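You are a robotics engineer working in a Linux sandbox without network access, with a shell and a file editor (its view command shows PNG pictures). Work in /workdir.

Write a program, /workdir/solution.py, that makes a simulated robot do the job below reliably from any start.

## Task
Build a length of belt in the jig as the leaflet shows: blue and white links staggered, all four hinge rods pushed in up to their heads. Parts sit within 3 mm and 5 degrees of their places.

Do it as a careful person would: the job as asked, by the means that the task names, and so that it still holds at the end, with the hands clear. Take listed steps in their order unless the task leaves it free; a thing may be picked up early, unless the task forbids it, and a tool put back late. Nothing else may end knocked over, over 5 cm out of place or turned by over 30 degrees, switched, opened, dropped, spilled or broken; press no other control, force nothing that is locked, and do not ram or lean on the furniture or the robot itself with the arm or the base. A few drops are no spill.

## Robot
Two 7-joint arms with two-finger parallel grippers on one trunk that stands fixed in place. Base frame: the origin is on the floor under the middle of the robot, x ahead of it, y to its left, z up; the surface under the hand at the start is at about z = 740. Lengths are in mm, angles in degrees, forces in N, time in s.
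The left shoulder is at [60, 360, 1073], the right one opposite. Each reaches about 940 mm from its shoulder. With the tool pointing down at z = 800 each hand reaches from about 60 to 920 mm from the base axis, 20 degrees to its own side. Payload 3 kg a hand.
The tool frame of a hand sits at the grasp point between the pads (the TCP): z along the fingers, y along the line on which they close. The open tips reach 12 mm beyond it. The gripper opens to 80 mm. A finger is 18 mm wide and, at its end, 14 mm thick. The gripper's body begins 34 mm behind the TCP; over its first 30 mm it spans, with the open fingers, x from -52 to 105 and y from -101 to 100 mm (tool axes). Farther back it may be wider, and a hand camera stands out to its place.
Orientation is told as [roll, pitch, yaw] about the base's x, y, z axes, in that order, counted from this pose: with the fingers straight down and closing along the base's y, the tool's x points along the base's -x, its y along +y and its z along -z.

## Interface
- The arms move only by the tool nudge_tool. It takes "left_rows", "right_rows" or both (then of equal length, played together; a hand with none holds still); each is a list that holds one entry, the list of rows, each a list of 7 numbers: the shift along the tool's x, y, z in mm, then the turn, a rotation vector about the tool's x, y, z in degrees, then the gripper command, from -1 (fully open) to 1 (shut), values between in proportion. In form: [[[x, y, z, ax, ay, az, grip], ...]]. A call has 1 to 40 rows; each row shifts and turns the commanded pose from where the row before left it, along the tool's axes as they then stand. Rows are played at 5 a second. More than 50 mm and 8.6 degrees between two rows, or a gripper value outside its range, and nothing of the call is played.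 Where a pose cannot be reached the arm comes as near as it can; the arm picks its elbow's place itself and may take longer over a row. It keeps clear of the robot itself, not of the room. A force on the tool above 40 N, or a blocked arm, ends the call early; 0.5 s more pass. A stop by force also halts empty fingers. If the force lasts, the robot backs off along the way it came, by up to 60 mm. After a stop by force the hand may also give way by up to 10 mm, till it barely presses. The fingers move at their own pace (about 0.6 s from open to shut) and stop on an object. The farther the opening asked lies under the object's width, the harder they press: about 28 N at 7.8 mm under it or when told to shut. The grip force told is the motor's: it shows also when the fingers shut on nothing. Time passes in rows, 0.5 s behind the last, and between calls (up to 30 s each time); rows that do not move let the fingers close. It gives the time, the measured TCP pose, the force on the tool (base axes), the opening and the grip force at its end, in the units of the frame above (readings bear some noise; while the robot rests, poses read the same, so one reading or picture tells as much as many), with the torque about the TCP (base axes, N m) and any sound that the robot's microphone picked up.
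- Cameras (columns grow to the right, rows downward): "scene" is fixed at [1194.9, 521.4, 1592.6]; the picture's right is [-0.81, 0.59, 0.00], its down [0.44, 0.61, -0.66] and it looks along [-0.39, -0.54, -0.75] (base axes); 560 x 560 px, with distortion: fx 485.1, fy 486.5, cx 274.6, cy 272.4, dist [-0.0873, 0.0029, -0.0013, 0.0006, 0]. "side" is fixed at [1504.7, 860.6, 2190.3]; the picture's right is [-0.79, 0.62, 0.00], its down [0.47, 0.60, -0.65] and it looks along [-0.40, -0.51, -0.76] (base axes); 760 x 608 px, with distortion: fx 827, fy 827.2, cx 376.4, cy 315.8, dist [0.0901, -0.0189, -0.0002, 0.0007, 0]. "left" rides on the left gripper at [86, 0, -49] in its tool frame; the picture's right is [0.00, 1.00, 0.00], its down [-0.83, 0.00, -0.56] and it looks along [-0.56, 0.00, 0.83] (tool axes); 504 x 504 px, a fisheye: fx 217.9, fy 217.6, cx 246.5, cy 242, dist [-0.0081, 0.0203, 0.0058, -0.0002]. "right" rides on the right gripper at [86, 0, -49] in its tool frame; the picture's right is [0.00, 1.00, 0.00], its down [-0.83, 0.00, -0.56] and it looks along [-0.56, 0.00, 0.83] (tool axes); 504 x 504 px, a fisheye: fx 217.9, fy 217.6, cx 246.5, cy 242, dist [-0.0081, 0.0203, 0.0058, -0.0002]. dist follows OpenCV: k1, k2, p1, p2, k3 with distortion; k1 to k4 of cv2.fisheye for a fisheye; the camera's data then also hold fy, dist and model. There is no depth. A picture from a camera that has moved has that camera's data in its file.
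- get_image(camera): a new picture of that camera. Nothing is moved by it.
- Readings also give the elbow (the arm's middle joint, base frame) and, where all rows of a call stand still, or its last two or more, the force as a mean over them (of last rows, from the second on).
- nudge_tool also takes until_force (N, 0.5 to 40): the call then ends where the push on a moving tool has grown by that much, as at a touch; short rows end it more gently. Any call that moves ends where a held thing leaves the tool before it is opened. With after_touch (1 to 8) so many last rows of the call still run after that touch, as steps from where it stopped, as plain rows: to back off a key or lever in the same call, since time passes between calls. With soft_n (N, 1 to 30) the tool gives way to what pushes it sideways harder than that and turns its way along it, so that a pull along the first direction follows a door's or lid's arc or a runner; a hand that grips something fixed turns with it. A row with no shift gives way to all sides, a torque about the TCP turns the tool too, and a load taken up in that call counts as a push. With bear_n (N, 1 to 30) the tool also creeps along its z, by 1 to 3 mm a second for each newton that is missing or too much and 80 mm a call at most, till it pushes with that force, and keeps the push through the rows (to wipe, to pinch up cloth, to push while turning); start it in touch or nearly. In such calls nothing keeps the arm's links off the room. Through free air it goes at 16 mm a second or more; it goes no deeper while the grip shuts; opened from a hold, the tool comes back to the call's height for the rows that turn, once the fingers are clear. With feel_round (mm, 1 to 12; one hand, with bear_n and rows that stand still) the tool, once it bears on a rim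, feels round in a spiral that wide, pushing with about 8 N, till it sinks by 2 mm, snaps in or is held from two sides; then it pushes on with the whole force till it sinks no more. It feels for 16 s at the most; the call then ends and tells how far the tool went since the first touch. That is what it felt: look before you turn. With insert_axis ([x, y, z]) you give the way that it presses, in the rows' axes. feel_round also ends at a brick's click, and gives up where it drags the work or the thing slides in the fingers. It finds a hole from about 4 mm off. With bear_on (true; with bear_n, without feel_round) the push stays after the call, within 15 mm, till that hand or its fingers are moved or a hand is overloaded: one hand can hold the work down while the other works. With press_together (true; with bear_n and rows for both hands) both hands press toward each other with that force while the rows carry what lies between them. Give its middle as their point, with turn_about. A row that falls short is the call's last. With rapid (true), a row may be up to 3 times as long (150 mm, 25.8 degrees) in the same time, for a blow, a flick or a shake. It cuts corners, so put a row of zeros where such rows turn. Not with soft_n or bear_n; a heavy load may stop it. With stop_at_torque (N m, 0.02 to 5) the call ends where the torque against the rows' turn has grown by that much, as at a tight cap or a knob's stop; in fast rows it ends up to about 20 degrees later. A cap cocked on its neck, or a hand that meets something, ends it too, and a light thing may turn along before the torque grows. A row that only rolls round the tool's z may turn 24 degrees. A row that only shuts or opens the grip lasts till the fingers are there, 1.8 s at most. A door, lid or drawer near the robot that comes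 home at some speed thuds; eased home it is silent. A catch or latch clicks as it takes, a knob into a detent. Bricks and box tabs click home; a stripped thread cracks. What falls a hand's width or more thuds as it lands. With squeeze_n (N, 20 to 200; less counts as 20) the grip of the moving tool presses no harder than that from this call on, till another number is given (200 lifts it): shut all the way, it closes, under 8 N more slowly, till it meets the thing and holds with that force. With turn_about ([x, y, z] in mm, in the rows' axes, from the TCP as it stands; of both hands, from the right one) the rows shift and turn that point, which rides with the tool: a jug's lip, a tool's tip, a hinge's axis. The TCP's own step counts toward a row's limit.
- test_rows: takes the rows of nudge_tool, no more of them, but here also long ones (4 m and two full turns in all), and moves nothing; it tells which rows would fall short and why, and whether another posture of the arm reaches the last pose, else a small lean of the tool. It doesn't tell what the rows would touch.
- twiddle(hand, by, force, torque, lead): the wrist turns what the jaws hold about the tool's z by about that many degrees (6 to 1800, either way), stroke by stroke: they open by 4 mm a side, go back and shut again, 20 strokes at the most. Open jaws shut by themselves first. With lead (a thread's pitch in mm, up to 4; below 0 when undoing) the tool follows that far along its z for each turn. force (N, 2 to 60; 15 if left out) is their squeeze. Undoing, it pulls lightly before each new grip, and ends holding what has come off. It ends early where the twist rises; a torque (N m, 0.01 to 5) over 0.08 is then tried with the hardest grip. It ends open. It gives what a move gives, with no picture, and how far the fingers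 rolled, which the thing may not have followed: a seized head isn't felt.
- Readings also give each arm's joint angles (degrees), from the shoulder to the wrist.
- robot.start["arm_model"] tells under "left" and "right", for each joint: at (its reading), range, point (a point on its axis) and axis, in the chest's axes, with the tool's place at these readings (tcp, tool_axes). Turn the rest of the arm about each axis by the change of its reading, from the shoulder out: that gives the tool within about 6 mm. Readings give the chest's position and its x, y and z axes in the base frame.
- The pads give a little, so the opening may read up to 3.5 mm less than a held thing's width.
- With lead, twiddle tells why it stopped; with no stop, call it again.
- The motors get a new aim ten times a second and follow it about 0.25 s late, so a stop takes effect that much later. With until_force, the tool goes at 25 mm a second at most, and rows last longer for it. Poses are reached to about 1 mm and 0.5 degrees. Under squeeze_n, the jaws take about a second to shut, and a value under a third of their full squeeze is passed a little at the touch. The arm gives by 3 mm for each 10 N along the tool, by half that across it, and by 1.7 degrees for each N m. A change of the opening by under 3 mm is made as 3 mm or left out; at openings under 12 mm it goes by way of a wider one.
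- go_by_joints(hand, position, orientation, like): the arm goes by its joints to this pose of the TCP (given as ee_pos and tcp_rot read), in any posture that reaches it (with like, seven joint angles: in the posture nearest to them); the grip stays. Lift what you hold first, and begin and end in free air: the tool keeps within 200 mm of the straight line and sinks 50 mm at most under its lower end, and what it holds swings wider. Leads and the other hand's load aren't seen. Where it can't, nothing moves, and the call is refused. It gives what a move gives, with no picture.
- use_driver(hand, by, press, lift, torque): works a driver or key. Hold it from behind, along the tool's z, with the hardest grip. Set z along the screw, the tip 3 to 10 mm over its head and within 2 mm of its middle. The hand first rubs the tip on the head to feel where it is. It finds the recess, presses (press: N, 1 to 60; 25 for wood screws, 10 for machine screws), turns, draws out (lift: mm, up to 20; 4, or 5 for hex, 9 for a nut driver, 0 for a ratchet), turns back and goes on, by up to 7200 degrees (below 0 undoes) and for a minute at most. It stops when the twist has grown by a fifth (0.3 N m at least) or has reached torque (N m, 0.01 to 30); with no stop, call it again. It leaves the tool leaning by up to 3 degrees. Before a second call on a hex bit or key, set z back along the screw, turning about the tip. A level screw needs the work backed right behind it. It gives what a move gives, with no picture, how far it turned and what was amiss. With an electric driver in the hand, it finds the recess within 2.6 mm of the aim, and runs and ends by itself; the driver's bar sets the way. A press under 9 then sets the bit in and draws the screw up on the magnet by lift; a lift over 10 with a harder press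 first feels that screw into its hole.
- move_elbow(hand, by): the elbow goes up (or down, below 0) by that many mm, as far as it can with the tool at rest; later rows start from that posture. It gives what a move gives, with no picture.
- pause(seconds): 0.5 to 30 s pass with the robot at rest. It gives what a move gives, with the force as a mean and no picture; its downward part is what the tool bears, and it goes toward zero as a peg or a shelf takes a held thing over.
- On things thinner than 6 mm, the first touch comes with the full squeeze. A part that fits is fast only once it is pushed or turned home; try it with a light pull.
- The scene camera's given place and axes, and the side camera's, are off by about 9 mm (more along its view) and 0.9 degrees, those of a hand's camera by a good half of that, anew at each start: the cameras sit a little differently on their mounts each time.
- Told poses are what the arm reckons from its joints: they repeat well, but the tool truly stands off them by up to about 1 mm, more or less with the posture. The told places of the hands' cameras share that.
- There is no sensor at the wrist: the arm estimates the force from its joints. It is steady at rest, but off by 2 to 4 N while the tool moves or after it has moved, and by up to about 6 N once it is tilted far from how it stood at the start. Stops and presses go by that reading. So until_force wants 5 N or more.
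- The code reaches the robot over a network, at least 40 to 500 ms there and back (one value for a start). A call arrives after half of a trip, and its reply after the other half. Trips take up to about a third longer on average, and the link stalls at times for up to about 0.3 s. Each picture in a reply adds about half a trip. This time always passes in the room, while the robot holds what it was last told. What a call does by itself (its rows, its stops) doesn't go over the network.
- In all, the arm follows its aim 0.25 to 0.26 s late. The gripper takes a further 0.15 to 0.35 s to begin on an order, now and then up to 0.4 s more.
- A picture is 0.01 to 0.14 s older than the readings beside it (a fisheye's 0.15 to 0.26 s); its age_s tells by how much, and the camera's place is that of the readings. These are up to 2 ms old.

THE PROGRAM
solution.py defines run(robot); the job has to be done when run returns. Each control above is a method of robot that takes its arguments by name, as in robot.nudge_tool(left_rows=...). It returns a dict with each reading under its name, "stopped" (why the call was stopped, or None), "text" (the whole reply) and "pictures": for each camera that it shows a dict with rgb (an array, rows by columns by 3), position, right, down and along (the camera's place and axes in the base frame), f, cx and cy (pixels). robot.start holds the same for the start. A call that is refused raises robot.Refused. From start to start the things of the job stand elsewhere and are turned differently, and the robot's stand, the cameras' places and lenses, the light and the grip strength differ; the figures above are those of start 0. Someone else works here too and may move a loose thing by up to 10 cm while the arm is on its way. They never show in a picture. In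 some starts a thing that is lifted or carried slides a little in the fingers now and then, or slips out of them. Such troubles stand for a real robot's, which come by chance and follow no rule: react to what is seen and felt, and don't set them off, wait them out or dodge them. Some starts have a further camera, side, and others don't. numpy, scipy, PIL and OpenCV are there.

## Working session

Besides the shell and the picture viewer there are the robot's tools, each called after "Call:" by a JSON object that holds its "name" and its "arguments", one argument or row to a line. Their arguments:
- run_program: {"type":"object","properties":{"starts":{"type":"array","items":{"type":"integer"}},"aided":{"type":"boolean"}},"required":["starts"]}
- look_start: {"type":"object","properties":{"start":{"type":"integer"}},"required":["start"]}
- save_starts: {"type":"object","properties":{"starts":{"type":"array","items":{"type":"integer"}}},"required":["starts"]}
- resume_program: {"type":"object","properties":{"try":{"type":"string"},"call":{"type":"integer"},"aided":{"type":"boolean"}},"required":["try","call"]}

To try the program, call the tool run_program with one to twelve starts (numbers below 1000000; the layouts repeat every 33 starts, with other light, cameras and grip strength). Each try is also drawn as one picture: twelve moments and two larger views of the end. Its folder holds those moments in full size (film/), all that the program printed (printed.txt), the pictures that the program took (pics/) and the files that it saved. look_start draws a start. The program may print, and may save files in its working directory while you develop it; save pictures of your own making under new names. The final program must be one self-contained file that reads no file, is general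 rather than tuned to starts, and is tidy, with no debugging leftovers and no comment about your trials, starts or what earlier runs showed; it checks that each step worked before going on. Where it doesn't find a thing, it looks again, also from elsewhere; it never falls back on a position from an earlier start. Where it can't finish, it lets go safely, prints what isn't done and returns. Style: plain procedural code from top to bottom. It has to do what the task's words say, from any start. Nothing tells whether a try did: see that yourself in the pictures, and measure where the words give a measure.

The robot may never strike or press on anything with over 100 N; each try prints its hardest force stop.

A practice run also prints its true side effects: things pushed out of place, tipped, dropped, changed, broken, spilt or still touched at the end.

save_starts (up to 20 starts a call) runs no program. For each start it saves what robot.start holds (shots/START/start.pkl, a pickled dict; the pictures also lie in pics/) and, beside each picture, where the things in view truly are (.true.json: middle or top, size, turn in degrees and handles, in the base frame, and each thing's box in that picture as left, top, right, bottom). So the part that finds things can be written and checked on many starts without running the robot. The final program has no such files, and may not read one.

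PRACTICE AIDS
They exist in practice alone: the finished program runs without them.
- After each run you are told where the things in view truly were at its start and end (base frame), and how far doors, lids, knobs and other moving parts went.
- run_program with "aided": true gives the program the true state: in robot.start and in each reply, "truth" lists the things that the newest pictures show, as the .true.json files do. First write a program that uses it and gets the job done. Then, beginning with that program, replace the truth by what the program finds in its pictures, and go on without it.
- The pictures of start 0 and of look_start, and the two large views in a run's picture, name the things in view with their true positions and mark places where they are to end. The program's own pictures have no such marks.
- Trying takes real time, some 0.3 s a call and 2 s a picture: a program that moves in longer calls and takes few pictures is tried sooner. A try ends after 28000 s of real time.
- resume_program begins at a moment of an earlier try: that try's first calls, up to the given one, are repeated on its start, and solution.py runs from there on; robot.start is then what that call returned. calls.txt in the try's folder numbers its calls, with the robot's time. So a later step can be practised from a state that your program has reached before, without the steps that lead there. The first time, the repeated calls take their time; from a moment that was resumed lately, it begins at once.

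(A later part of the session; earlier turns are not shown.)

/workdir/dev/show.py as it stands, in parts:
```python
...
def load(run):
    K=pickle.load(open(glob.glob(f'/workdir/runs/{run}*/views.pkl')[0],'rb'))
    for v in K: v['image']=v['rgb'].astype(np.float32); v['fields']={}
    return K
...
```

```bash
cd /workdir; sed -n 910,1060p solution.py; sed -n 1180,1450p solution.py; ls dev
```

```text
TALL_THINGS = np.array([[0, 0, 1, -TABLE - 270]])   # and the leaflet may stand anywhere, till it is found


def measured(cell, hand):
    pose = frame(cell.reading[hand + "_ee_pos"])
    pose[:3, :3] = Rotation.from_euler("xyz", cell.reading[hand + "_tcp_rot"], degrees=True).as_matrix()
    return pose @ DOWN


def apart(a, b):
    """The distance between two poses; a degree counts as a millimetre."""
    return max(norm(a[:3, 3] - b[:3, 3]), norm(turn_of(inv(a) @ b)))


def play(cell, hand, poses, still=2, **limits):
    """Takes the hand through the poses, one a row; tells whether nothing stopped it."""
    poses = np.array([cell.aim[hand], *poses])
    rows = [[*step[:3, 3], *turn_of(step)] for step in inv(poses[:-1]) @ poses[1:]] + [[0] * 6] * still
    rows = [[float(value) for value in row] + [1 - cell.opening[hand] / 40] for row in rows]
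    for first in range(0, len(rows), 40):
        cell.reading = cell.robot.nudge_tool(**{hand + "_rows": [rows[first:first + 40]]}, **limits)
        if cell.reading["stopped"]:
            cell.aim[hand] = measured(cell, hand)
            return False
    fell_short = "out of reach" in cell.reading["text"] and apart(poses[-1], measured(cell, hand)) > 3
    cell.aim[hand] = measured(cell, hand) if fell_short else poses[-1]
    return True


def line(cell, hand, goal, step):
    change = inv(cell.aim[hand]) @ goal
    shift, turn = change[:3, 3], turn_of(change)
    count = int(max(norm(shift) / step, norm(turn) / min(step, 6))) + 1
    return [cell.aim[hand] @ frame(shift * k / count, turn * k / count) for k in range(1, count + 1)]


def move(cell, hand, goal, step=15, still=2):
    return play(cell, hand, line(cell, hand, goal, step), still)


def rise(cell, hand, height):
    return move(cell, hand, raised(cell.aim[hand], height), 8, 0)


def creep(cell, hand, goal, force=8, step=3):
    """A slow, straight move that ends at a touch; gives the distance that is left."""
    play(cell, hand, line(cell, hand, goal, step), 1, until_force=force)
    return norm(goal[:3, 3] - measured(cell, hand)[:3, 3])


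def settle(cell, hand, goal, tolerance=0.3):
    """Brings the measured pose onto the goal, against the friction of the joints; tells whether it came close."""
    going = move(cell, hand, goal)
    for repeat in range(5):
        error = inv(measured(cell, hand)) @ goal
        if not (going and tolerance < apart(error, frame()) < 8):
            break
        going = move(cell, hand, cell.aim[hand] @ frame(0.8 * error[:3, 3], 0.8 * turn_of(error)), still=1)
    close = going and apart(measured(cell, hand), goal) < 1.5
    cell.aim[hand] = goal if close else measured(cell, hand)
    return close


def set_fingers(cell, hand, opening):
    """Opens or shuts the fingers; gives the opening that they come to."""
    cell.opening[hand] = opening
    play(cell, hand, [], 4)
    return cell.reading[hand + "_opening"]


def holding(cell, hand):
    return cell.opening[hand] == 0 and cell.reading[hand + "_opening"] > 2.5


def fixtures(cell):
    """What stays where it is: the jig, the leaflet, the belt so far, the rods in it and the rod rest."""
    belt = [(LINK_PLACES[k][0], cell.jig @ flat(*LINK_PLACES[k][1:], 0)) for k in cell.laid]
    rods = [("rod", cell.jig @ flat(ROD_HOME + gap, y, 7)) for y, gap in cell.gaps.items()]
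    return [("jig", cell.jig), ("leaflet", cell.leaflet)] + belt + rods + cell.rests


def obstacles(cell, but=None):
    if cell.leaflet is None:
        return [TALL_THINGS]
    return solids_of(fixtures(cell) + [(part.kind, part.pose) for part in cell.loose if part is not but])


def follow(cell, hand, poses, angles, solids, carried):
    """Goes along a route by the joints, in strides as long as are clear; tells whether nothing stopped it."""
    here = 0
    while here < len(poses) - 1:
        for there in range(min(here + 16, len(poses) - 1), here, -1):
            stride = np.linspace(angles[here], angles[there], 3 * (there - here))
            if lift_needed(hand, stride, solids, carried).max() < 2:
                break
        turns = Rotation.from_matrix((poses[there] @ DOWN)[:3, :3]).as_euler("xyz", degrees=True)
        try:
            cell.reading = cell.robot.go_by_joints(hand=hand, position=poses[there, :3, 3].tolist(),
                                                   orientation=turns.tolist(), like=angles[there].tolist())
            cell.aim[hand] = measured(cell, hand) if cell.reading["stopped"] else poses[there]
        except cell.robot.Refused:
            play(cell, hand, [*line(cell, hand, poses[here], 15), *poses[here + 1:there + 1]], 0)
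        if cell.reading["stopped"]:
            return False
        here = there
    return True


def travel(cell, hand, goal, work=(), part=None):
    """Brings the hand to the goal, or as low over it as is clear; tells whether nothing stopped it.

    The other hand makes way, and the elbow is set for the poses of the work with the part.
    """
    other = HANDS[hand == "left"]
    if apart(goal, parking(hand)) > 1:
        park(cell, other)
    half, held = cell.opening[hand] / 2 + 17, part if holding(cell, hand) else None
    carried = [box(-10, 10, -half, half, -10, 12)] + ([place(inv(held.grip), UNDERSIDES[held.kind])] if held else [])
    solids = obstacles(cell, held) + [LOW_THINGS]
    swing = min(SWINGS, key=lambda swing: effort(hand, work or [goal], obstacles(cell, part), [swing]).max())
    ends = np.array([cell.reading[hand + "_joint angles"], joints_for(hand, goal[None], swing)[0][0]])
    lift = max(lift_needed(hand, ends, solids, carried)[1], 0)
    for berth in (16, 8, 0):
        if lift_needed(hand, ends, widened(solids, berth)[:2], carried).max() < 50:
            break
    solids = widened(solids, berth)
    poses, angles = route(hand, station(hand, cell.aim[hand], ends[0]), station(hand, goal, ends[1]), solids, carried)
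    return (move(cell, hand, poses[0], 12, 0) and follow(cell, hand, poses, angles, solids, carried)
            and move(cell, hand, raised(goal, min(lift, poses[-1, 2, 3] - goal[2, 3]))))


def parking(hand):
    return tool_at(430, 500 * SIDE[hand], TABLE + 330, -15 * SIDE[hand])


def park(cell, hand):
    for repeat in range(3):
        if apart(cell.aim[hand], parking(hand)) > 20:
            travel(cell, hand, parking(hand))


# ---------------------------------------------------------------- looking

OVERVIEWS = [(500, 290, 0), (770, 230, 0), (420, 180, -100), (640, 450, 0), (700, 170, -130), (400, 480, 60)]


def camera_pose(picture):
    pose = frame(picture["position"])
    pose[:3, :3] = Rotation.from_matrix(np.array([picture[key] for key in ("right", "down", "along")]).T).as_matrix()
    return pose



def get_bearings(cell):
    """Finds the jig and the leaflet, calibrates the cameras and finds the parts; tells whether the jig was found."""
    views = [view_of(cell, hand, cell.reading["pictures"][hand]) for hand in HANDS]
    for first in range(0, len(OVERVIEWS), 2):
        views += [overview(cell, hand, *spot) for hand in HANDS for spot in OVERVIEWS[first:first + 2]]
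        jig, quality = find_jig(views)
        if quality > 0.4:
            break
    else:
        return False
    cell.jig = flat(*jig[:2, 3], TABLE + JIG_HEIGHT, yaw_of(jig))
    cell.leaflet = find_leaflet(views, cell.jig)
    close = [look_at(cell, hand, cell.jig[:3, 3], 150, twist) for hand in HANDS[::-1] for twist in (60, -40, -140)]
    for doubt in (16, 4):
        calibrate(cell, views + close, doubt)
    cell.leaflet = find_leaflet(views, cell.jig)
    take_stock(cell, views[2:] + close[1::3])
    survey(cell, OVERVIEWS[2:])
    cell.rests = [("rest", part.pose) for part in cell.loose if part.kind == "rod" and on_rest(part.pose)]
    return True


# ---------------------------------------------------------------- handling the parts

# What the fingers read on a link's rib, across a white link and on a rod's head.
GRIP_WIDTHS = {"blue": (3.5, 9), "white": (3.5, 9), "on end": (3.5, 9), "on back": (45, 52), "on rib": (45, 52),
               "rod": (9, 13.5)}


def forget(cell, part):
    cell.loose = [other for other in cell.loose if other is not part]


def surroundings(cell, but=None):
    return screens(cell) + [(part.kind, part.pose) for part in cell.loose if part is not but]


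def look_about(cell, hand, kind, middle):
    """Looks for a lacking part near this point from three sides: on the bench, then on top of the other things."""
    views = []
    for twist in (-40, -130, 50):
        if kind in lacking(cell):
            views.append(look_at(cell, hand, np.r_[middle[:2], TABLE + 15], 190, twist))
            take_stock(cell, views[-1:])
    if kind in lacking(cell):
        others = surroundings(cell)
        solids = [place(pose, corners) for name, pose in others if name != "leaflet"
                  for corners in SHAPES[name]["solids"]]
        ground = relief(solids + [place(pose, BOUNDS["rest"]) for _, pose in cell.rests])
        finds = find_overturned(views, others) if kind == "white" else []
        if not any(quality > 0.6 for _, _, quality in finds):
            finds.append((kind, *find_fallen(views, kind, middle, ground, others)))
        kind, pose, quality = max(finds, key=lambda find: find[2])
        if quality > 0.5:
            cell.loose.append(SimpleNamespace(kind=kind, pose=pose, score=quality, misses=0))


def find_again(cell, hand, part):
    """Looks for a part that is not where it was: nearby, then all over the bench."""
    forget(cell, part)
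    look_about(cell, hand, needed_as(part), place(part.pose, BOUNDS[part.kind].mean(0)))
    survey(cell)


def close_fit(cell, view, part):
    """The pose of a loose part in a close picture, and the quality of the fit."""
    others, rod = surroundings(cell, part), part.kind == "rod"
    poses = [part.pose @ flat(0, 0, 0, turn) for turn in (0, -4, 4, -8, 8)]
    if rod:
        poses += [pose @ flat(8 - ROD_TIP, 0, 0, 180) for pose in poses]
    radius = 12 if rod else 6 if part.pose[2, 3] > TABLE + 3 else 28
    level = best_fit([view], part.kind, poses, radius, others, ROLLING if rod else LEVEL)
    aslant = fit([view], part.kind, level[0], TUMBLING if rod else LOOSE, others)
    return aslant if level[1] < min(0.55, aslant[1] - 0.1) else level


def let_go(cell, hand, opening=None):
    """Opens the fingers, unless told otherwise just enough to free what they hold, and lifts the hand."""
    set_fingers(cell, hand, opening or max(cell.reading[hand + "_opening"] + 10, 22))
    rise(cell, hand, 45)


def pick_up(cell, part, plan):
    """Looks at the part from just above it and grips it; tells whether the hand holds it."""
    hand = plan.hand
    cell.opening[hand] = max(plan.opening, 44)
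    part.misses += 1
    if not travel(cell, hand, raised(plan.start @ plan.grip, 45), [plan.start @ plan.grip], part):
        return False
    pose, quality = close_fit(cell, look(cell, hand), part)
    if quality < 0.5 or part.misses > 4:
        cell.doubted.append(part)
        find_again(cell, hand, part)
        return False
    start, shifted, part.pose = pose @ inv(part.pose) @ plan.start, apart(pose, part.pose), pose
    if shifted > 10:
        return False
    cell.opening[hand] = plan.opening
    settle(cell, hand, start @ flat(0, 0, 35 if part.kind in OVERTURNED else 19) @ plan.grip, 0.7)
    left = creep(cell, hand, start @ plan.grip)
    if left < 3.5 and GRIP_WIDTHS[part.kind][0] < set_fingers(cell, hand, 0) < GRIP_WIDTHS[part.kind][1]:
        part.grip, part.misses = plan.hold, 0
        return True
    MISSED.append(start @ plan.grip)
    let_go(cell, hand, plan.opening)
    return False


def carry(cell, hand, part, goal, work):
    """Carries the held part to the goal, or as low over it as is clear; tells whether it got there."""
    for repeat in range(3):
        if holding(cell, hand):
            if travel(cell, hand, goal @ part.grip, [pose @ part.grip for pose in work], part):
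                return holding(cell, hand)
            set_fingers(cell, hand, 0)
    return False


def see_in_hand(cell, view, part):
    """Measures how the part sits in the fingers, for it may have slid; tells whether it is seen there."""
    pose = view["tool"] @ inv(part.grip)
    if part.kind == "rod":
        view = dict(view, gripper=gripper_planes(18))
        poses = [tipped_as_seen(view, pose @ flat(0, 0, up)) for up in (0, -3, -6, 3)]
        near = fit([view], "rod", poses[0], (1, 1, 1, 0.01, 0.01, 0.7))
        far = near if near[1] > 0.45 else best_fit([view], "rod", poses, 9, (), (2, 1, 2, 0.01, 0.01, 0.7), 4)
    else:
        poses = [pose @ frame((0, 0, rib), (0, tip, 0)) @ flat(0, 0, -21)
                 for rib in (21, 17) for tip in range(-24, 25, 4)]
        near = fit([view], part.kind, pose, (3, 1.5, 2, 1.5, 3, 1.5))
        far = near if near[1] > 0.6 else best_fit([view], part.kind, poses, 14, (), LOOSE, 5)
    found, quality = far if far[1] > near[1] + 0.1 else near
    if part.kind == "rod":
        found = tipped_as_seen(view, found)
    if quality > 0.35:
        part.grip = inv(found) @ view["tool"]
    return quality > 0.35 and holding(cell, view["hand"])


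def set_down(cell, hand, part, spot):
    """Sets the held part down on this spot; where it has tipped or got elsewhere, it is looked for."""
    upright = part.kind not in OVERTURNED
    if carry(cell, hand, part, raised(spot, 36), [spot]):
        if upright:
            see_in_hand(cell, look(cell, hand), part)
        settle(cell, hand, raised(spot, 12) @ part.grip, 1)
    if holding(cell, hand):
        creep(cell, hand, raised(cell.aim[hand], (spot @ part.grip)[2, 3] - 1 - cell.aim[hand][2, 3]))
    part.pose = measured(cell, hand) @ inv(part.grip)
    placed = upright and holding(cell, hand) and apart(part.pose, spot) < 4
    let_go(cell, hand)
    if placed:
        part.pose = spot
    else:
        find_again(cell, hand, part)


# ---------------------------------------------------------------- the links

def lay_link(cell, hand, part, end):
    """Lowers the held link into the jig, steering by the link and the jig in one picture; tells whether it is in."""
    if not carry(cell, hand, part, raised(end, 36), [end]):
        return False
    blocked = 0
    for attempt in range(7):
        view = look(cell, hand)
        if blocked == 2 or not see_in_hand(cell, view, part):
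            break
        jig = jig_in(cell, view, [(part.kind, view["tool"] @ inv(part.grip))])
        goal = jig @ inv(cell.jig) @ end @ part.grip
        off = apart(view["tool"], raised(goal, 18))
        if off > 6:
            move(cell, hand, raised(goal, max(view["tool"][2, 3] - goal[2, 3], 18)), still=0)
            if creep(cell, hand, raised(goal, 18), 12, 5) > 5:
                break
        if settle(cell, hand, raised(goal, 18)) and off < 2:
            creep(cell, hand, raised(goal, -0.3), 7, 2)
            if holding(cell, hand) and measured(cell, hand)[2, 3] - goal[2, 3] < 2:
                cell.opening[hand] = 16
                move(cell, hand, raised(cell.aim[hand], 0.9), still=4)      # so that the fingers don't drag the link
                rise(cell, hand, 45)
                return True
            blocked += 1
            move(cell, hand, raised(goal, 18), 5)
    return False


def seated(cell, view, jig, k):
    """Whether the picture shows a link lying properly in place k."""
    kind, x, y = LINK_PLACES[k]
    goal = jig @ flat(x, y, 0)
    pose, quality = fit([view], kind, goal, (2, 2, 2, 2, 2, 2), screens(cell, goal))
    error = inv(goal) @ pose
    return quality > 0.45 and norm(error[:3, 3]) < 2.8 and norm(turn_of(error)) < 4


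def check_links(cell, hand, places, twists):
    """Looks at laid links from one side after another; one that is not seen in its place counts as loose again."""
    for twist in twists:
        if places:
            middle = place(cell.jig, [(*LINK_PLACES[k][1:], 14) for k in places]).mean(0)
            view = look_at(cell, hand, middle, 130, twist) if twist else look(cell, hand)
            jig = jig_in(cell, view)
            places = [k for k in places if not seated(cell, view, jig, k)]
    for k in places:
        cell.laid.remove(k)
        kind, x, y = LINK_PLACES[k]
        find_again(cell, hand, SimpleNamespace(kind=kind, pose=cell.jig @ flat(x, y, 0)))


def check_belt(cell):
    """Looks whether the laid links that no rod holds yet are still in their places."""
    free = [k for k in cell.laid if all(abs(LINK_PLACES[k][2] - y) > PITCH for y in cell.gaps)]
    check_links(cell, cell.last_hand, free, (-40, -130, 50))


def choose_link(cell, k):
    """The link to handle next and its plan; one that lies awkwardly is first brought to a better spot."""
    kind, x, y = LINK_PLACES[k]
    links = [part for part in cell.loose if part.kind in CELLS]
    fallen = [part for part in links if part.pose[2, 3] > TABLE + 3][:1]
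    goal, solids = cell.jig @ flat(x, y, 0), obstacles(cell, *fallen)
    for part in fallen or links:
        astray = part.kind in OVERTURNED or (fallen and part.kind != kind)
        if astray or plan_transfers([part.pose], part.pose, solids)[0].cost > 140:
            plan = plan_fetch(part.kind, part.pose, cell.jig, cell.jig, obstacles(cell, part))
            if plan.cost < np.inf:
                return part, plan
    links = [part for part in fallen or links if part.kind == kind]
    *plans, ideal = plan_transfers([part.pose for part in links] + [goal], goal, solids)
    ranks = [plan.cost + 5 * part.misses - 20 * part.score for part, plan in zip(links, plans)]
    for part, plan in ((links[n], plans[n]) for n in np.argsort(ranks)):
        if plan.cost > ideal.cost + 50:
            plan = cheapest([plan, plan_fetch(kind, part.pose, goal, cell.jig, obstacles(cell, part))])
        if plan.cost < np.inf:
            return part, plan
    return None, None


def lay_next_link(cell):
    """One go at the first empty place; tells whether there was a link to try."""
    k = min(set(range(len(LINK_PLACES))) - set(cell.laid))
    part, plan = choose_link(cell, k)
    if part is None:
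        return False
    hand = cell.last_hand = plan.hand
    if not pick_up(cell, part, plan):
        return True
    if plan.end[2, 3] < TABLE + JIG_HEIGHT / 2:
        set_down(cell, hand, part, plan.end)
    elif lay_link(cell, hand, part, plan.end):
        forget(cell, part)
        cell.laid.append(k)
        check_links(cell, hand, [k], (None, -40, -130))
    else:
        blocked, solids, link = holding(cell, hand), obstacles(cell, part), measured(cell, hand) @ inv(part.grip)
        spots = free_spots(part.kind, link, plan.end, cell.jig, solids)
        set_down(cell, hand, part, best_spot(hand, measured(cell, hand), part.grip, spots, solids)[0])
        if blocked:
            check_belt(cell)
    return True


# ---------------------------------------------------------------- the rods

# Where a rod's tip butts against a knuckle, the rod is tried again, turned by these angles about its head.
PECKS = [(0, 0), (0, 0), (-1, 0), (1, 0), (0, 1), (0, -1), (-1, 1), (-1, -1), (1, 1), (1, -1), (-2, 0), (2, 0)]


bak5
bak6
bak7
bak8
base.py
build.py
f196_0.png
f196_diff.png
f196_hand.png
fit.py
geo.py
h_drop.py
h_move.py
h_over.py
layouts.pkl
mont.py
off.py
p1_vision.py
p2_arm.py
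p3_robot.py
p4_task.py
p9_debug.py
rodset.pkl
rodset.py
rodview.py
show.py
t_awk.py
t_cal.py
t_dbg.py
t_f2.py
t_f3.py
t_f4.py
t_f5.py
t_f6.py
t_fal.py
t_far.py
t_feat.py
t_find.py
t_gbj.py
t_grip.py
t_ik.py
t_j.py
t_kin.py
t_leaf.py
t_map.py
t_mock.py
t_ov.py
t_ov2.py
t_ov3.py
t_ov4.py
t_ov5.py
t_p2.py
t_p3.py
t_p4.py
t_plan.py
t_prof.py
t_push.py
t_rod.py
t_top.py
t_tr.py
t_x.py
```

```bash
cd /workdir; md5sum solution.py dev/bak8/solution_final.py; sed -n 534,546p solution.py; cat > solution.py <<'E'
import pickle
def run(robot):
    s = robot.start
    for k in s:
        if k not in ("pictures", "arm_model", "text"):
            print(k, s[k])
    for cam in ("scene", "side", "left"):
        robot.get_image(camera=cam)
E
```

```text
e6489c5925b5623d46f4cc4cd6081d56  solution.py
e6489c5925b5623d46f4cc4cd6081d56  dev/bak8/solution_final.py

SIDE = {"left": 1, "right": -1}
ARMS = {}                           # each arm's joints, as the robot tells them at the start
MISSED = []                         # poses of the tool at which a grip has failed
SWINGS = (0, 25, -25, 50)           # readings of the third joint to choose from; it turns the elbow outwards
DOWN = np.diag([-1.0, 1, -1, 1])
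HALF_TURN = flat(0, 0, 0, 180)
MARGIN = 5.0                        # kept between the hand and what it passes; the arm keeps twice as much
HAND_POINTS = np.vstack([[(x, y, z) for x, z in ((-17, -36), (17, -36), (-31, -88), (31, -88))
                          for y in np.linspace(-102, 102, 11)],
                         [(x, y, z) for x, z in ((73, -63), (91, -46), (109, -65)) for y in (-14, 14)],
                         box(-20, 20, -100, 100, -140, -60), box(-52, -28, -20, 20, -83, -43)])
# Balls that fill the arm: a joint, how far from it along its axis and along the next joint's, and the radius.
```

Call:
{"name": "resume_program", "arguments": {
  "try": "023_start196",
  "call": 56,
  "aided": true
}}

```text
start 196: the program ran to its end; ended at 105 s after 3 calls; force stops 0; side effects: none; picture: runs/024_start196/film.png
truly, at the start (base frame, mm): long belt link middle [753.0, -303.0, 754.0], turned -164.0 degrees; short belt link middle [736.0, -430.0, 754.0], turned 1.0 degrees; long belt link middle [671.0, -554.0, 754.0], turned -93.0 degrees; short belt link middle [590.0, -301.0, 754.0], turned -139.0 degrees; long belt link middle [556.0, -160.0, 754.0], turned -99.0 degrees; short belt link middle [885.0, -231.0, 754.0], turned -170.0 degrees; long belt link middle [765.0, 35.0, 754.0], turned -179.0 degrees; short belt link middle [470.0, 147.0, 754.0], turned -163.0 degrees; hinge rod middle [820.0, 230.0, 759.0], turned 127.0 degrees; hinge rod middle [793.0, 210.0, 759.0], turned 127.0 degrees; hinge rod middle [766.0, 189.0, 759.0], turned 127.0 degrees; hinge rod middle [739.0, 168.0, 759.0], turned 127.0 degrees; belt leaflet middle [399.0, -171.0, 873.0], turned 92.0 degrees; rod rest middle [783.0, 195.0, 750.0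], turned 127.0 degrees
truly, at the end (base frame, mm): long belt link middle [753.0, -303.0, 754.0], turned -164.0 degrees; short belt link middle [736.0, -430.0, 754.0], turned 1.0 degrees; long belt link middle [671.0, -554.0, 754.0], turned -93.0 degrees; short belt link middle [590.0, -301.0, 754.0], turned -139.0 degrees; long belt link middle [556.0, -160.0, 754.0], turned -99.0 degrees; short belt link middle [885.0, -231.0, 754.0], turned -170.0 degrees; long belt link middle [765.0, 35.0, 754.0], turned -179.0 degrees; short belt link middle [470.0, 147.0, 754.0], turned -163.0 degrees; hinge rod middle [820.0, 230.0, 759.0], turned 127.0 degrees; hinge rod middle [793.0, 210.0, 759.0], turned 127.0 degrees; hinge rod middle [766.0, 189.0, 759.0], turned 127.0 degrees; hinge rod middle [739.0, 168.0, 759.0], turned 127.0 degrees; belt leaflet middle [399.0, -171.0, 873.0], turned 92.0 degrees; rod rest middle [783.0, 195.0, 750.0], turned 127.0 degrees
joint angles [44.8, 49.0, 2.0, 83.5, -1.9, 47.8, -107.0]
left_elbow [266.0, 152.2, 1218.0]
right_ee_pos [430.2, -500.1, 1070.3]
right_tcp_rot [-0.1, -0.1, 15.2]
right_wrist_force [1.1, 0.9, -0.3]
right_wrist_torque [-0.07, 0.04, -0.02]
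right_opening 80.0
right_grasp_force 0.0
right_joint angles [-20.5, -26.7, -0.2, 145.9, -0.2, 60.7, -35.8]
right_elbow [-4.0, -336.0, 1392.0]
chest position [-0.1, 0.1, 1073.0]
chest axes [[1.0, 0.0, 0.0], [0.0, 1.0, 0.0], [0.0, 0.0, 1.0]]
taken 
truth [{'name': 'long belt link', 'centre': [753.0, -303.0, 754.0], 'size': [99.0, 52.0, 28.0], 'yaw': -164.0, 'tilt': 0, 'foot_top_z': [740.0, 768.0]}, {'name': 'short belt link', 'centre': [736.0, -430.0, 754.0], 'size': [49.0, 52.0, 28.0], 'yaw': 1.0, 'tilt': 0, 'foot_top_z': [740.0, 768.0]}, {'name': 'long belt link', 'centre': [671.0, -554.0, 754.0], 'size': [99.0, 52.0, 28.0], 'yaw': -93.0, 'tilt': 0, 'foot_top_z': [740.0, 768.0]}, {'name': 'short belt link', 'centre': [590.0, -301.0, 754.0], 'size': [49.0, 52.0, 28.0], 'yaw': -139.0, 'tilt': 0, 'foot_top_z': [740.0, 768.0]}, {'name': 'long belt link', 'centre': [556.0, -160.0, 754.0], 'size': [99.0, 52.0, 28.0], 'yaw': -99.0, 'tilt': 0, 'foot_top_z': [740.0, 768.0]}, {'name': 'short belt link', 'centre': [885.0, -231.0, 754.0], 'size': [49.0, 52.0, 28.0], 'yaw': -170.0, 'tilt': 0, 'foot_top_z': [740.0, 768.0]}, {'name': 'long belt link', 'centre': [765.0, 35.0, 754.0], 'size': [99.0, 52.0, 28.0], 'yaw': -179.0, 'tilt': 0, 'foot_top_z': [740.0, 768.0]}, {'name': 'short belt link', 'centre': [470.0, 147.0, 754.0], 'size': [49.0, 52.0, 28.0], 'yaw': -163.0, 'tilt': 0, 'foot_top_z': [740.0, 768.0]}, {'name': 'hinge rod', 'centre': [820.0, 230.0, 759.0], 'size': [164.0, 12.0, 12.0], 'yaw': 127.0, 'tilt': 0, 'foot_top_z': [753.0, 765.0]}, {'name': 'hinge rod', 'centre': [793.0, 210.0, 759.0], 'size': [164.0, 12.0, 12.0], 'yaw': 127.0, 'tilt': 0, 'foot_top_z': [753.0, 765.0]}, {'name': 'hinge rod', 'centre': [766.0, 189.0, 759.0], 'size': [164.0, 12.0, 12.0], 'yaw': 127.0, 'tilt':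 0, 'foot_top_z': [753.0, 765.0]}, {'name': 'hinge rod', 'centre': [739.0, 168.0, 759.0], 'size': [164.0, 12.0, 12.0], 'yaw': 127.0, 'tilt': 0, 'foot_top_z': [753.0, 765.0]}, {'name': 'belt leaflet', 'centre': [399.0, -171.0, 873.0], 'size': [420.0, 193.0, 265.0], 'yaw': 92.0, 'tilt': 0, 'foot_top_z': [740.0, 1005.0]}, {'name': 'rod rest', 'centre': [783.0, 195.0, 750.0], 'size': [140.0, 136.0, 20.0], 'yaw': 127.0, 'tilt': 0, 'foot_top_z': [740.0, 760.0]}]
```

Call:
{"name": "resume_program", "arguments": {
  "try": "023_start196",
  "call": 58
}}

```text
start 196: the program ran to its end; ended at 109 s after 3 calls; force stops 0; side effects: none; picture: runs/025_start196/film.png
truly, at the start (base frame, mm): long belt link middle [753.0, -303.0, 754.0], turned -164.0 degrees; short belt link middle [736.0, -430.0, 754.0], turned 1.0 degrees; long belt link middle [671.0, -554.0, 754.0], turned -93.0 degrees; short belt link middle [590.0, -301.0, 754.0], turned -139.0 degrees; long belt link middle [556.0, -160.0, 754.0], turned -99.0 degrees; short belt link middle [885.0, -231.0, 754.0], turned -170.0 degrees; long belt link middle [765.0, 35.0, 754.0], turned -179.0 degrees; short belt link middle [470.0, 147.0, 754.0], turned -163.0 degrees; hinge rod middle [820.0, 230.0, 759.0], turned 127.0 degrees; hinge rod middle [793.0, 210.0, 759.0], turned 127.0 degrees; hinge rod middle [766.0, 189.0, 759.0], turned 127.0 degrees; hinge rod middle [739.0, 168.0, 759.0], turned 127.0 degrees; belt leaflet middle [399.0, -171.0, 873.0], turned 92.0 degrees; rod rest middle [783.0, 195.0, 750.0], turned 127.0 degrees
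truly, at the end (base frame, mm): long belt link middle [753.0, -303.0, 754.0], turned -164.0 degrees; short belt link middle [736.0, -430.0, 754.0], turned 1.0 degrees; long belt link middle [671.0, -554.0, 754.0], turned -93.0 degrees; short belt link middle [590.0, -301.0, 754.0], turned -139.0 degrees; long belt link middle [556.0, -160.0, 754.0], turned -99.0 degrees; short belt link middle [885.0, -231.0, 754.0], turned -170.0 degrees; long belt link middle [765.0, 35.0, 754.0], turned -179.0 degrees; short belt link middle [470.0, 147.0, 754.0], turned -163.0 degrees; hinge rod middle [820.0, 230.0, 759.0], turned 127.0 degrees; hinge rod middle [793.0, 210.0, 759.0], turned 127.0 degrees; hinge rod middle [766.0, 189.0, 759.0], turned 127.0 degrees; hinge rod middle [739.0, 168.0, 759.0], turned 127.0 degrees; belt leaflet middle [399.0, -171.0, 873.0], turned 92.0 degrees; rod rest middle [783.0, 195.0, 750.0], turned 127.0 degrees
stopped None
clock 108.8
left_ee_pos [556.9, -160.1, 768.3]
left_tcp_rot [-0.2, -0.1, -154.3]
left_wrist_force [-1.0, -1.5, 0.7]
left_wrist_torque [0.16, -0.16, 0.04]
left_opening 57.0
left_grasp_force 0.0
left_joint angles [44.5, 54.0, 2.2, 81.5, -2.5, 44.7, -106.7]
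left_elbow [275.1, 144.1, 1192.1]
right_ee_pos [430.2, -500.0, 1070.2]
right_tcp_rot [-0.1, -0.1, 15.2]
right_wrist_force [1.1, 0.8, -0.1]
right_wrist_torque [-0.07, 0.03, -0.03]
right_opening 80.0
right_grasp_force 0.0
right_joint angles [-20.5, -26.7, -0.1, 145.9, -0.1, 60.7, -35.8]
right_elbow [-4.0, -335.9, 1391.9]
left joints allow a turn about the tool's z of [120.0, -250.0]
chest position [-0.1, 0.1, 1073.0]
chest axes [[1.0, 0.0, 0.0], [0.0, 1.0, 0.0], [0.0, 0.0, 1.0]]
```

Call:
{"name": "resume_program", "arguments": {
  "try": "023_start196",
  "call": 60
}}

```text
start 196: the program ran to its end; ended at 113 s after 3 calls; force stops 0; side effects: belt link long is still touched; picture: runs/026_start196/film.png
truly, at the start (base frame, mm): long belt link middle [753.0, -303.0, 754.0], turned -164.0 degrees; short belt link middle [736.0, -430.0, 754.0], turned 1.0 degrees; long belt link middle [671.0, -554.0, 754.0], turned -93.0 degrees; short belt link middle [590.0, -301.0, 754.0], turned -139.0 degrees; long belt link middle [556.0, -160.0, 754.0], turned -99.0 degrees; short belt link middle [885.0, -231.0, 754.0], turned -170.0 degrees; long belt link middle [765.0, 35.0, 754.0], turned -179.0 degrees; short belt link middle [470.0, 147.0, 754.0], turned -163.0 degrees; hinge rod middle [820.0, 230.0, 759.0], turned 127.0 degrees; hinge rod middle [793.0, 210.0, 759.0], turned 127.0 degrees; hinge rod middle [766.0, 189.0, 759.0], turned 127.0 degrees; hinge rod middle [739.0, 168.0, 759.0], turned 127.0 degrees; belt leaflet middle [399.0, -171.0, 873.0], turned 92.0 degrees; rod rest middle [783.0, 195.0, 750.0], turned 127.0 degrees
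truly, at the end (base frame, mm): long belt link middle [753.0, -303.0, 754.0], turned -164.0 degrees; short belt link middle [736.0, -430.0, 754.0], turned 1.0 degrees; long belt link middle [671.0, -554.0, 754.0], turned -93.0 degrees; short belt link middle [590.0, -301.0, 754.0], turned -139.0 degrees; long belt link middle [550.0, -163.0, 798.0], turned -154.0 degrees; short belt link middle [885.0, -231.0, 754.0], turned -170.0 degrees; long belt link middle [765.0, 35.0, 754.0], turned -179.0 degrees; short belt link middle [470.0, 147.0, 754.0], turned -163.0 degrees; hinge rod middle [820.0, 230.0, 759.0], turned 127.0 degrees; hinge rod middle [793.0, 210.0, 759.0], turned 127.0 degrees; hinge rod middle [766.0, 189.0, 759.0], turned 127.0 degrees; hinge rod middle [739.0, 168.0, 759.0], turned 127.0 degrees; belt leaflet middle [394.0, -170.0, 873.0], turned 92.0 degrees; rod rest middle [783.0, 195.0, 750.0], turned 127.0 degrees
stopped None
clock 112.3
left_ee_pos [556.2, -159.8, 811.9]
left_tcp_rot [-0.2, -0.1, -154.3]
left_wrist_force [-1.4, -0.2, -0.6]
left_wrist_torque [0.1, -0.08, -0.07]
left_opening 5.1
left_grasp_force 42.0
left_joint angles [44.1, 49.0, 2.8, 83.5, -2.8, 47.8, -106.5]
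left_elbow [267.1, 153.1, 1218.1]
right_ee_pos [430.2, -500.0, 1070.2]
right_tcp_rot [-0.1, -0.1, 15.2]
right_wrist_force [0.7, 0.1, -0.2]
right_wrist_torque [0.02, -0.14, 0.07]
right_opening 80.0
right_grasp_force 0.0
right_joint angles [-20.5, -26.7, -0.1, 145.9, -0.1, 60.7, -35.8]
right_elbow [-4.0, -335.9, 1391.9]
left joints allow a turn about the tool's z of [120.0, -250.0]
chest position [-0.1, 0.1, 1073.0]
chest axes [[1.0, 0.0, 0.0], [0.0, 1.0, 0.0], [0.0, 0.0, 1.0]]
```

Call:
{"name": "resume_program", "arguments": {
  "try": "023_start196",
  "call": 59
}}

```text
start 196: the program ran to its end; ended at 111 s after 3 calls; force stops 0; side effects: belt link long is still touched; picture: runs/027_start196/film.png
truly, at the start (base frame, mm): long belt link middle [753.0, -303.0, 754.0], turned -164.0 degrees; short belt link middle [736.0, -430.0, 754.0], turned 1.0 degrees; long belt link middle [671.0, -554.0, 754.0], turned -93.0 degrees; short belt link middle [590.0, -301.0, 754.0], turned -139.0 degrees; long belt link middle [556.0, -160.0, 754.0], turned -99.0 degrees; short belt link middle [885.0, -231.0, 754.0], turned -170.0 degrees; long belt link middle [765.0, 35.0, 754.0], turned -179.0 degrees; short belt link middle [470.0, 147.0, 754.0], turned -163.0 degrees; hinge rod middle [820.0, 230.0, 759.0], turned 127.0 degrees; hinge rod middle [793.0, 210.0, 759.0], turned 127.0 degrees; hinge rod middle [766.0, 189.0, 759.0], turned 127.0 degrees; hinge rod middle [739.0, 168.0, 759.0], turned 127.0 degrees; belt leaflet middle [399.0, -171.0, 873.0], turned 92.0 degrees; rod rest middle [783.0, 195.0, 750.0], turned 127.0 degrees
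truly, at the end (base frame, mm): long belt link middle [753.0, -303.0, 754.0], turned -164.0 degrees; short belt link middle [736.0, -430.0, 754.0], turned 1.0 degrees; long belt link middle [671.0, -554.0, 754.0], turned -93.0 degrees; short belt link middle [590.0, -301.0, 754.0], turned -139.0 degrees; long belt link middle [552.0, -163.0, 756.0], turned -155.0 degrees; short belt link middle [885.0, -231.0, 754.0], turned -170.0 degrees; long belt link middle [765.0, 35.0, 754.0], turned -179.0 degrees; short belt link middle [470.0, 147.0, 754.0], turned -163.0 degrees; hinge rod middle [820.0, 230.0, 759.0], turned 127.0 degrees; hinge rod middle [793.0, 210.0, 759.0], turned 127.0 degrees; hinge rod middle [766.0, 189.0, 759.0], turned 127.0 degrees; hinge rod middle [739.0, 168.0, 759.0], turned 127.0 degrees; belt leaflet middle [394.0, -170.0, 873.0], turned 92.0 degrees; rod rest middle [783.0, 195.0, 750.0], turned 127.0 degrees
stopped None
clock 110.8
left_ee_pos [558.0, -160.0, 769.9]
left_tcp_rot [-0.1, 0.2, -154.3]
left_wrist_force [-1.1, 0.2, 3.8]
left_mean force [-2.11, -0.09, 2.66]
left_wrist_torque [0.01, -0.34, 0.03]
left_opening 5.1
left_grasp_force 42.2
left_joint angles [44.7, 53.9, 2.0, 81.6, -2.7, 44.6, -106.5]
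left_elbow [274.0, 144.0, 1193.0]
right_ee_pos [430.1, -499.8, 1070.2]
right_tcp_rot [-0.1, -0.1, 15.2]
right_wrist_force [0.9, 0.4, 0.3]
right_mean force [0.89, 0.67, -0.08]
right_wrist_torque [-0.01, -0.12, 0.02]
right_opening 80.0
right_grasp_force 0.0
right_joint angles [-20.5, -26.7, -0.1, 145.9, -0.1, 60.7, -35.8]
right_elbow [-4.0, -336.0, 1392.0]
left joints allow a turn about the tool's z of [120.0, -250.0]
chest position [-0.1, 0.1, 1073.0]
chest axes [[1.0, 0.0, 0.0], [0.0, 1.0, 0.0], [0.0, 0.0, 1.0]]
```

```bash
cd /workdir; cp dev/bak8/solution_final.py solution.py; md5sum solution.py runs/023_start196/solution.py; sed -n 1448,1644p solution.py; python3 - <<'E'
import glob, json, numpy as np
for d in sorted(glob.glob('runs/023_start*')):
    rows=[]
    for f in sorted(glob.glob(d+'/pics/*.json')):
        n=f.split('/')[-1]
        if n.startswith('000'): continue
        j=json.load(open(f)); rows.append((n[:-5],j['position'][2]))
    print(d[-3:], len(rows), 'high looks after the survey:', [(n,round(z)) for n,z in rows[10:] if z>945])
E
```

```text
e6489c5925b5623d46f4cc4cd6081d56  solution.py
e6489c5925b5623d46f4cc4cd6081d56  runs/023_start196/solution.py
PECKS = [(0, 0), (0, 0), (-1, 0), (1, 0), (0, 1), (0, -1), (-1, 1), (-1, -1), (1, 1), (1, -1), (-2, 0), (2, 0)]


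def line_up(cell, hand, part, hinge):
    """Sets the held rod on the hinge line, its tip just before the belt; gives that line as the camera sees it."""
    for repeat in range(5):
        view = look(cell, hand)
        if not see_in_hand(cell, view, part):
            return None
        seen = jig_in(cell, view) @ inv(cell.jig) @ hinge
        tip = place(inv(seen) @ view["tool"] @ inv(part.grip), (-ROD_TIP, 0, 0))
        if tip[0] > 8:
            move(cell, hand, seen @ flat(ROD_TIP + tip[0], 0, 0) @ part.grip, still=0)
        settle(cell, hand, seen @ flat(ROD_TIP, 0, 0) @ part.grip, 0.4)
        if norm(tip) < 2:
            break
    return seen


def inside_belt(view, part):
    """Whether the far half of the held rod is out of sight, as it is in the hinge but not on top of the belt."""
    return shaft_seen(view, view["tool"] @ inv(part.grip), [flat(x, 0, 0) for x in range(-150, -110, 4)]).mean() < 0


def thread_rod(cell, hand, part, hinge):
    """Feeds the held rod more than half-way into the hinge; gives how far it then sticks out, or None."""
    if not carry(cell, hand, part, hinge @ flat(ROD_TIP + 18, 0, 0), [hinge @ flat(x, 0, 0) for x in THREADING]):
        return None
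    gap, seen = ROD_TIP, hinge
    for peck in PECKS:
        if gap == ROD_TIP:
            seen = line_up(cell, hand, part, hinge)
        if seen is None or not holding(cell, hand):
            break
        grip = frame(turn=(0, *peck)) @ part.grip
        settle(cell, hand, seen @ flat(gap, 0, 0) @ grip, 0.4)
        gap = LET_GO + creep(cell, hand, seen @ flat(LET_GO, 0, 0) @ grip, 9, 2.5)
        far_enough = gap < LET_GO + 20 and holding(cell, hand)
        if far_enough and inside_belt(look(cell, hand), part):
            return gap
        gap = ROD_TIP if far_enough or gap > ROD_TIP - 20 else gap + 12
        move(cell, hand, seen @ flat(gap, 0, 0) @ grip, 4)
    if holding(cell, hand) and gap < ROD_TIP:
        move(cell, hand, seen @ flat(ROD_TIP, 0, 0) @ part.grip, 5)
    return None


def measure_rod(cell, hand, y):
    """Looks how far the rod at this hinge sticks out, and notes it; tells whether there is one."""
    head = place(cell.jig, (ROD_HOME + cell.gaps.pop(y, 60), y, 7))
    for twist in (None, -40, -130, 50):
        view = look_at(cell, hand, head, 120, twist) if twist else look(cell, hand)
        hinge = jig_in(cell, view) @ flat(ROD_HOME, y, 7)
        poses = [hinge @ frame((gap, 0, -sag * (gap + 50) / 57), (0, sag, 0))
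                 for gap in np.arange(-4, ROD_TIP - 15, 3) for sag in (0, 1.5)[:1 + (gap > 40)]]
        pose, quality = best_fit([view], "rod", poses, 1, screens(cell), (5, 1, 1, 0.01, 0.5, 0.5), 5)
        if quality > 0.45:
            cell.gaps[y] = (inv(hinge) @ pose)[0, 3]
            return True
    return False


def start_rod(cell, y):
    """One go at putting a rod into this hinge, a fallen one first; tells whether there was a rod to try."""
    hinge, rods = cell.jig @ flat(ROD_HOME, y, 7), [part for part in cell.loose if part.kind == "rod"]
    plan = cheapest(plan_rod([rod], hinge, obstacles(cell, rod)) for rod in rods if not on_rest(rod.pose))
    if plan.cost == np.inf:
        plan = plan_rod(rods, hinge, obstacles(cell))
    if plan.cost == np.inf:
        return False
    hand, part, cell.last_hand = plan.hand, plan.part, plan.hand
    if not pick_up(cell, part, plan):
        return True
    gap = thread_rod(cell, hand, part, plan.end)
    if gap is None and holding(cell, hand):
        set_down(cell, hand, part, part.pose)
        return True
    part.pose = measured(cell, hand) @ inv(part.grip)
    forget(cell, part)
    set_fingers(cell, hand, 24)
    if gap is None:
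        rise(cell, hand, 45)
        if not (abs(place(inv(hinge), part.pose[:3, 3]))[1:].max() < 5 and measure_rod(cell, hand, y)):
            find_again(cell, hand, part)
    else:
        move(cell, hand, frame(25 * hinge[:3, 0]) @ cell.aim[hand], 8)
        cell.gaps[y] = gap
    return True


def push_rod(cell, y):
    """Pushes on the head of the rod in this hinge with the shut fingers; tells whether there was a way to try."""
    hinge, first, last = cell.jig @ flat(ROD_HOME, y, 7), cell.gaps[y] + 12, -2.5 - 2 * min(cell.strokes[y], 2)
    choices = list(itertools.product((5, 14, 22, 30), ROLLS, (180, 0)))
    plan = plan_stroke(hinge, first, last, head_push, choices, obstacles(cell), cell.last_hand)
    if plan.cost == np.inf:
        return False
    hand, behind, home = plan.hand, hinge @ flat(first, 0, 0) @ plan.grip, hinge @ flat(last, 0, 0) @ plan.grip
    cell.opening[hand], cell.last_hand = 0, hand
    if travel(cell, hand, behind, [behind, home]):
        settle(cell, hand, behind, 0.7)
        cell.gaps[y] = max(last + creep(cell, hand, home, 10 + 2 * cell.strokes[y], 2), 0)
        move(cell, hand, frame(15 * hinge[:3, 0]) @ cell.aim[hand], 5, 0)
        rise(cell, hand, 45)
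    return True


def draw_rod_back(cell, y):
    """Draws a rod that has jammed back by its head, so that the links settle; tells whether there was a way to try."""
    hinge, first = cell.jig @ flat(ROD_HOME, y, 7), max(cell.gaps[y], 15)
    choices = list(itertools.product((8, 14, 22), ROLLS, [4]))
    plan = plan_stroke(hinge, first, max(LET_GO, first + 20), head_grip, choices, obstacles(cell), cell.last_hand)
    if plan.cost == np.inf:
        return False
    hand, (start, end) = plan.hand, (hinge @ flat(x, 0, 0) @ plan.grip for x in (first, max(LET_GO, first + 20)))
    cell.opening[hand], cell.last_hand = 24, hand
    if travel(cell, hand, raised(start, 25), [start, end]):
        if creep(cell, hand, start) < 3:
            set_fingers(cell, hand, 0)
            cell.gaps[y] += max(LET_GO - first, 20) - creep(cell, hand, end, 25)
        let_go(cell, hand, 24)
    return True


def finish_rod(cell, y):
    """One stroke on the rod in this hinge, then a look at it; tells whether there was a way to try."""
    jammed = cell.strokes[y] % 3 == 2 and cell.gaps[y] > 3
    if cell.strokes[y] == 7 or not (draw_rod_back(cell, y) if jammed else push_rod(cell, y)):
        return False
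    cell.strokes[y] += 1
    for other in HINGES if len(cell.gaps) == len(HINGES) else [y]:
        head = cell.jig @ flat(ROD_HOME + cell.gaps[other], other, 7)
        if not measure_rod(cell, cell.last_hand, other):
            find_again(cell, cell.last_hand, SimpleNamespace(kind="rod", pose=head))
    return True


# ---------------------------------------------------------------- the job

def open_hinges(cell):
    return [y for y in HINGES if cell.gaps.get(y, ROD_TIP) > 1]


def try_next_step(cell):
    """One go at the first of the leaflet's steps that is not done; tells whether there was a way to try it."""
    y = open_hinges(cell)[0]
    if len(cell.laid) == len(LINK_PLACES) and y not in cell.gaps:
        check_belt(cell)
    if len(cell.laid) < len(LINK_PLACES):
        return lay_next_link(cell)
    return finish_rod(cell, y) if y in cell.gaps else start_rod(cell, y)


def build_belt(cell):
    """Works through the steps; one that didn't work comes up again, and when it is stuck it surveys the bench anew."""
    surveys = 0
    for attempt in range(60):
        if not open_hinges(cell) or surveys > 3:
            return
        if not try_next_step(cell):
            cell.loose, cell.doubted, surveys = [], [], surveys + 1
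            survey(cell)
            for kind in lacking(cell):
                look_about(cell, HANDS[surveys % 2], kind, cell.jig[:3, 3])


def stand_clear(cell):
    """Lowers and lets go of whatever a hand still holds, and parks both hands."""
    for hand in HANDS:
        if holding(cell, hand):
            creep(cell, hand, raised(cell.aim[hand], TABLE + 13 - cell.aim[hand][2, 3]))
            let_go(cell, hand)
    for hand in HANDS:
        park(cell, hand)


def run(robot):
    ARMS.update({hand: read_arm(robot.start, hand) for hand in HANDS})
    cell = SimpleNamespace(robot=robot, reading=robot.start, opening=dict.fromkeys(HANDS, 80), last_hand=HANDS[0],
                           jig=None, leaflet=None, rests=[], loose=[], doubted=[], laid=[], gaps={},
                           strokes=dict.fromkeys(HINGES, 0))
    cell.aim = {hand: measured(cell, hand) for hand in HANDS}
    cell.told_mount = {hand: inv(cell.aim[hand]) @ camera_pose(robot.start["pictures"][hand]) for hand in HANDS}
    cell.mount = dict(cell.told_mount)
    try:
        if get_bearings(cell):
            build_belt(cell)
        else:
            print("Not done: the jig was not found.")
    except robot.Refused as refusal:
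        print("Given up, for the robot refused a move:", refusal)
    stand_clear(cell)
    for k, (kind, _, _) in enumerate(LINK_PLACES):
        if k not in cell.laid:
            print(f"Not done: the {kind} link of row {k // 2 + 1} is not in its place.")
    for y in open_hinges(cell):
        print(f"Not done: the rod behind row {HINGES.index(y) + 1} is not pushed home.")
183 70 high looks after the survey: []
186 68 high looks after the survey: []
187 70 high looks after the survey: []
189 71 high looks after the survey: []
191 70 high looks after the survey: []
193 77 high looks after the survey: []
194 68 high looks after the survey: []
196 71 high looks after the survey: []
197 68 high looks after the survey: []
200 71 high looks after the survey: []
205 76 high looks after the survey: []
212 68 high looks after the survey: []
```

```bash
cd /workdir; python3 - <<'E'
import glob, json, numpy as np
for d in sorted(glob.glob('runs/023_start*')):
    rows=[]
    for f in sorted(glob.glob(d+'/pics/*.json')):
        n=f.split('/')[-1]
        if n.startswith('000'): continue
        j=json.load(open(f)); rows.append((n[:-5],np.round(j['position']).astype(int).tolist()))
    print(d[-3:], len(rows), [(n,p[2]) for n,p in rows[10:] if p[2]>935])
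    if d[-3:] in ('193','205'):
        print('   ', '; '.join(f'{n} {p}' for n,p in rows[10:]))
E
```

```text
183 70 []
186 68 []
187 70 []
189 71 []
191 70 []
193 77 [('288_left', 945), ('292_left', 944), ('298_left', 944)]
    071_left [323, -107, 861]; 080_left [533, 90, 883]; 090_left [533, 92, 868]; 097_left [533, 91, 895]; 102_left [658, 136, 862]; 111_left [532, 16, 883]; 121_left [533, 15, 863]; 132_left [535, 15, 890]; 137_left [299, -293, 862]; 146_left [571, 115, 883]; 156_left [571, 115, 864]; 167_left [571, 115, 892]; 171_left [487, 223, 862]; 181_left [571, 40, 882]; 191_left [571, 41, 863]; 200_left [570, 41, 892]; 210_right [735, -241, 863]; 220_right [610, -79, 884]; 229_right [610, -80, 865]; 240_right [609, -80, 892]; 250_left [642, 197, 862]; 258_left [609, 15, 883]; 268_left [608, 15, 863]; 278_left [610, 17, 891]; 284_left [742, 286, 862]; 288_left [680, 444, 945]; 292_left [853, 461, 944]; 298_left [696, 271, 944]; 303_left [742, 287, 861]; 312_left [648, 115, 883]; 322_left [648, 114, 865]; 326_left [646, 117, 865]; 336_left [646, 118, 893]; 346_right [761, -465, 863]; 355_right [647, -130, 884]; 365_right [647, -130, 866]; 371_right [648, -130, 894]; 375_right [565, -99, 914]; 380_right [593, -532, 835]; 388_right [552, -372, 814]; 391_right [553, -354, 808]; 396_right [552, -259, 808]; 407_right [552, -221, 871]; 411_right [601, -99, 914]; 416_right [624, -518, 836]; 424_right [590, -372, 815]; 428_right [589, -354, 808]; 433_right [590, -258, 808]; 444_right [589, -220, 871]; 448_right [620, -87, 914]; 453_right [654, -502, 836]; 461_right [628, -372, 814]; 465_right [654, -503, 826]; 474_right [620, -87, 915]; 479_right [654, -502, 836]; 487_right [627, -372, 814]; 492_right [628, -354, 809]; 496_right [629, -257, 809]; 507_right [628, -221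, 871]; 511_right [685, -487, 835]; 518_right [666, -372, 814]; 521_right [667, -355, 808]; 525_right [667, -259, 808]; 536_right [665, -221, 872]; 537_right [665, -221, 872]; 538_right [665, -221, 871]; 539_right [665, -221, 871]
194 68 []
196 71 []
197 68 []
200 71 []
205 76 [('191_right', 945)]
    069_left [902, -10, 910]; 081_left [885, -28, 911]; 086_left [907, 3, 910]; 099_left [814, 151, 901]; 114_right [628, -305, 863]; 123_right [716, -141, 883]; 128_right [716, -141, 865]; 139_right [716, -141, 892]; 145_right [744, -533, 862]; 154_right [717, -65, 884]; 163_right [717, -62, 875]; 174_right [716, -63, 903]; 179_right [712, -373, 862]; 191_right [655, -379, 945]; 196_right [719, -387, 862]; 204_right [678, -165, 883]; 211_right [678, -164, 866]; 222_right [678, -164, 894]; 232_left [626, 228, 861]; 241_left [679, 81, 883]; 245_left [679, 81, 864]; 256_left [680, 81, 893]; 265_right [418, -416, 862]; 276_right [640, -140, 884]; 285_right [640, -140, 865]; 292_right [640, -140, 892]; 301_left [740, 77, 862]; 311_left [641, 106, 883]; 315_left [642, 105, 865]; 320_left [642, 105, 893]; 332_right [409, 234, 908]; 341_right [480, 111, 898]; 355_left [607, 109, 862]; 364_left [604, 6, 882]; 368_left [604, 6, 867]; 379_left [604, 6, 895]; 388_right [834, -334, 826]; 397_right [602, -102, 847]; 404_right [603, -103, 829]; 412_right [602, -102, 856]; 416_right [629, -108, 914]; 425_left [595, 463, 834]; 432_left [698, 322, 814]; 440_left [698, 306, 800]; 446_left [698, 215, 802]; 456_left [699, 171, 870]; 461_left [600, 52, 914]; 466_left [565, 448, 834]; 473_left [660, 323, 813]; 481_left [660, 305, 808]; 496_left [661, 210, 808]; 509_left [660, 172, 871]; 513_left [584, 39, 913]; 518_left [624, 478, 834]; 525_left [622, 323, 813]; 533_left [622, 305, 808]; 548_left [622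, 210, 807]; 558_left [622, 172, 871]; 563_left [656, 494, 834]; 570_left [585, 323, 813]; 578_left [584, 305, 808]; 587_left [585, 208, 807]; 598_left [584, 172, 871]; 599_left [585, 172, 871]; 600_left [584, 172, 870]; 601_left [584, 172, 871]
212 68 []
```

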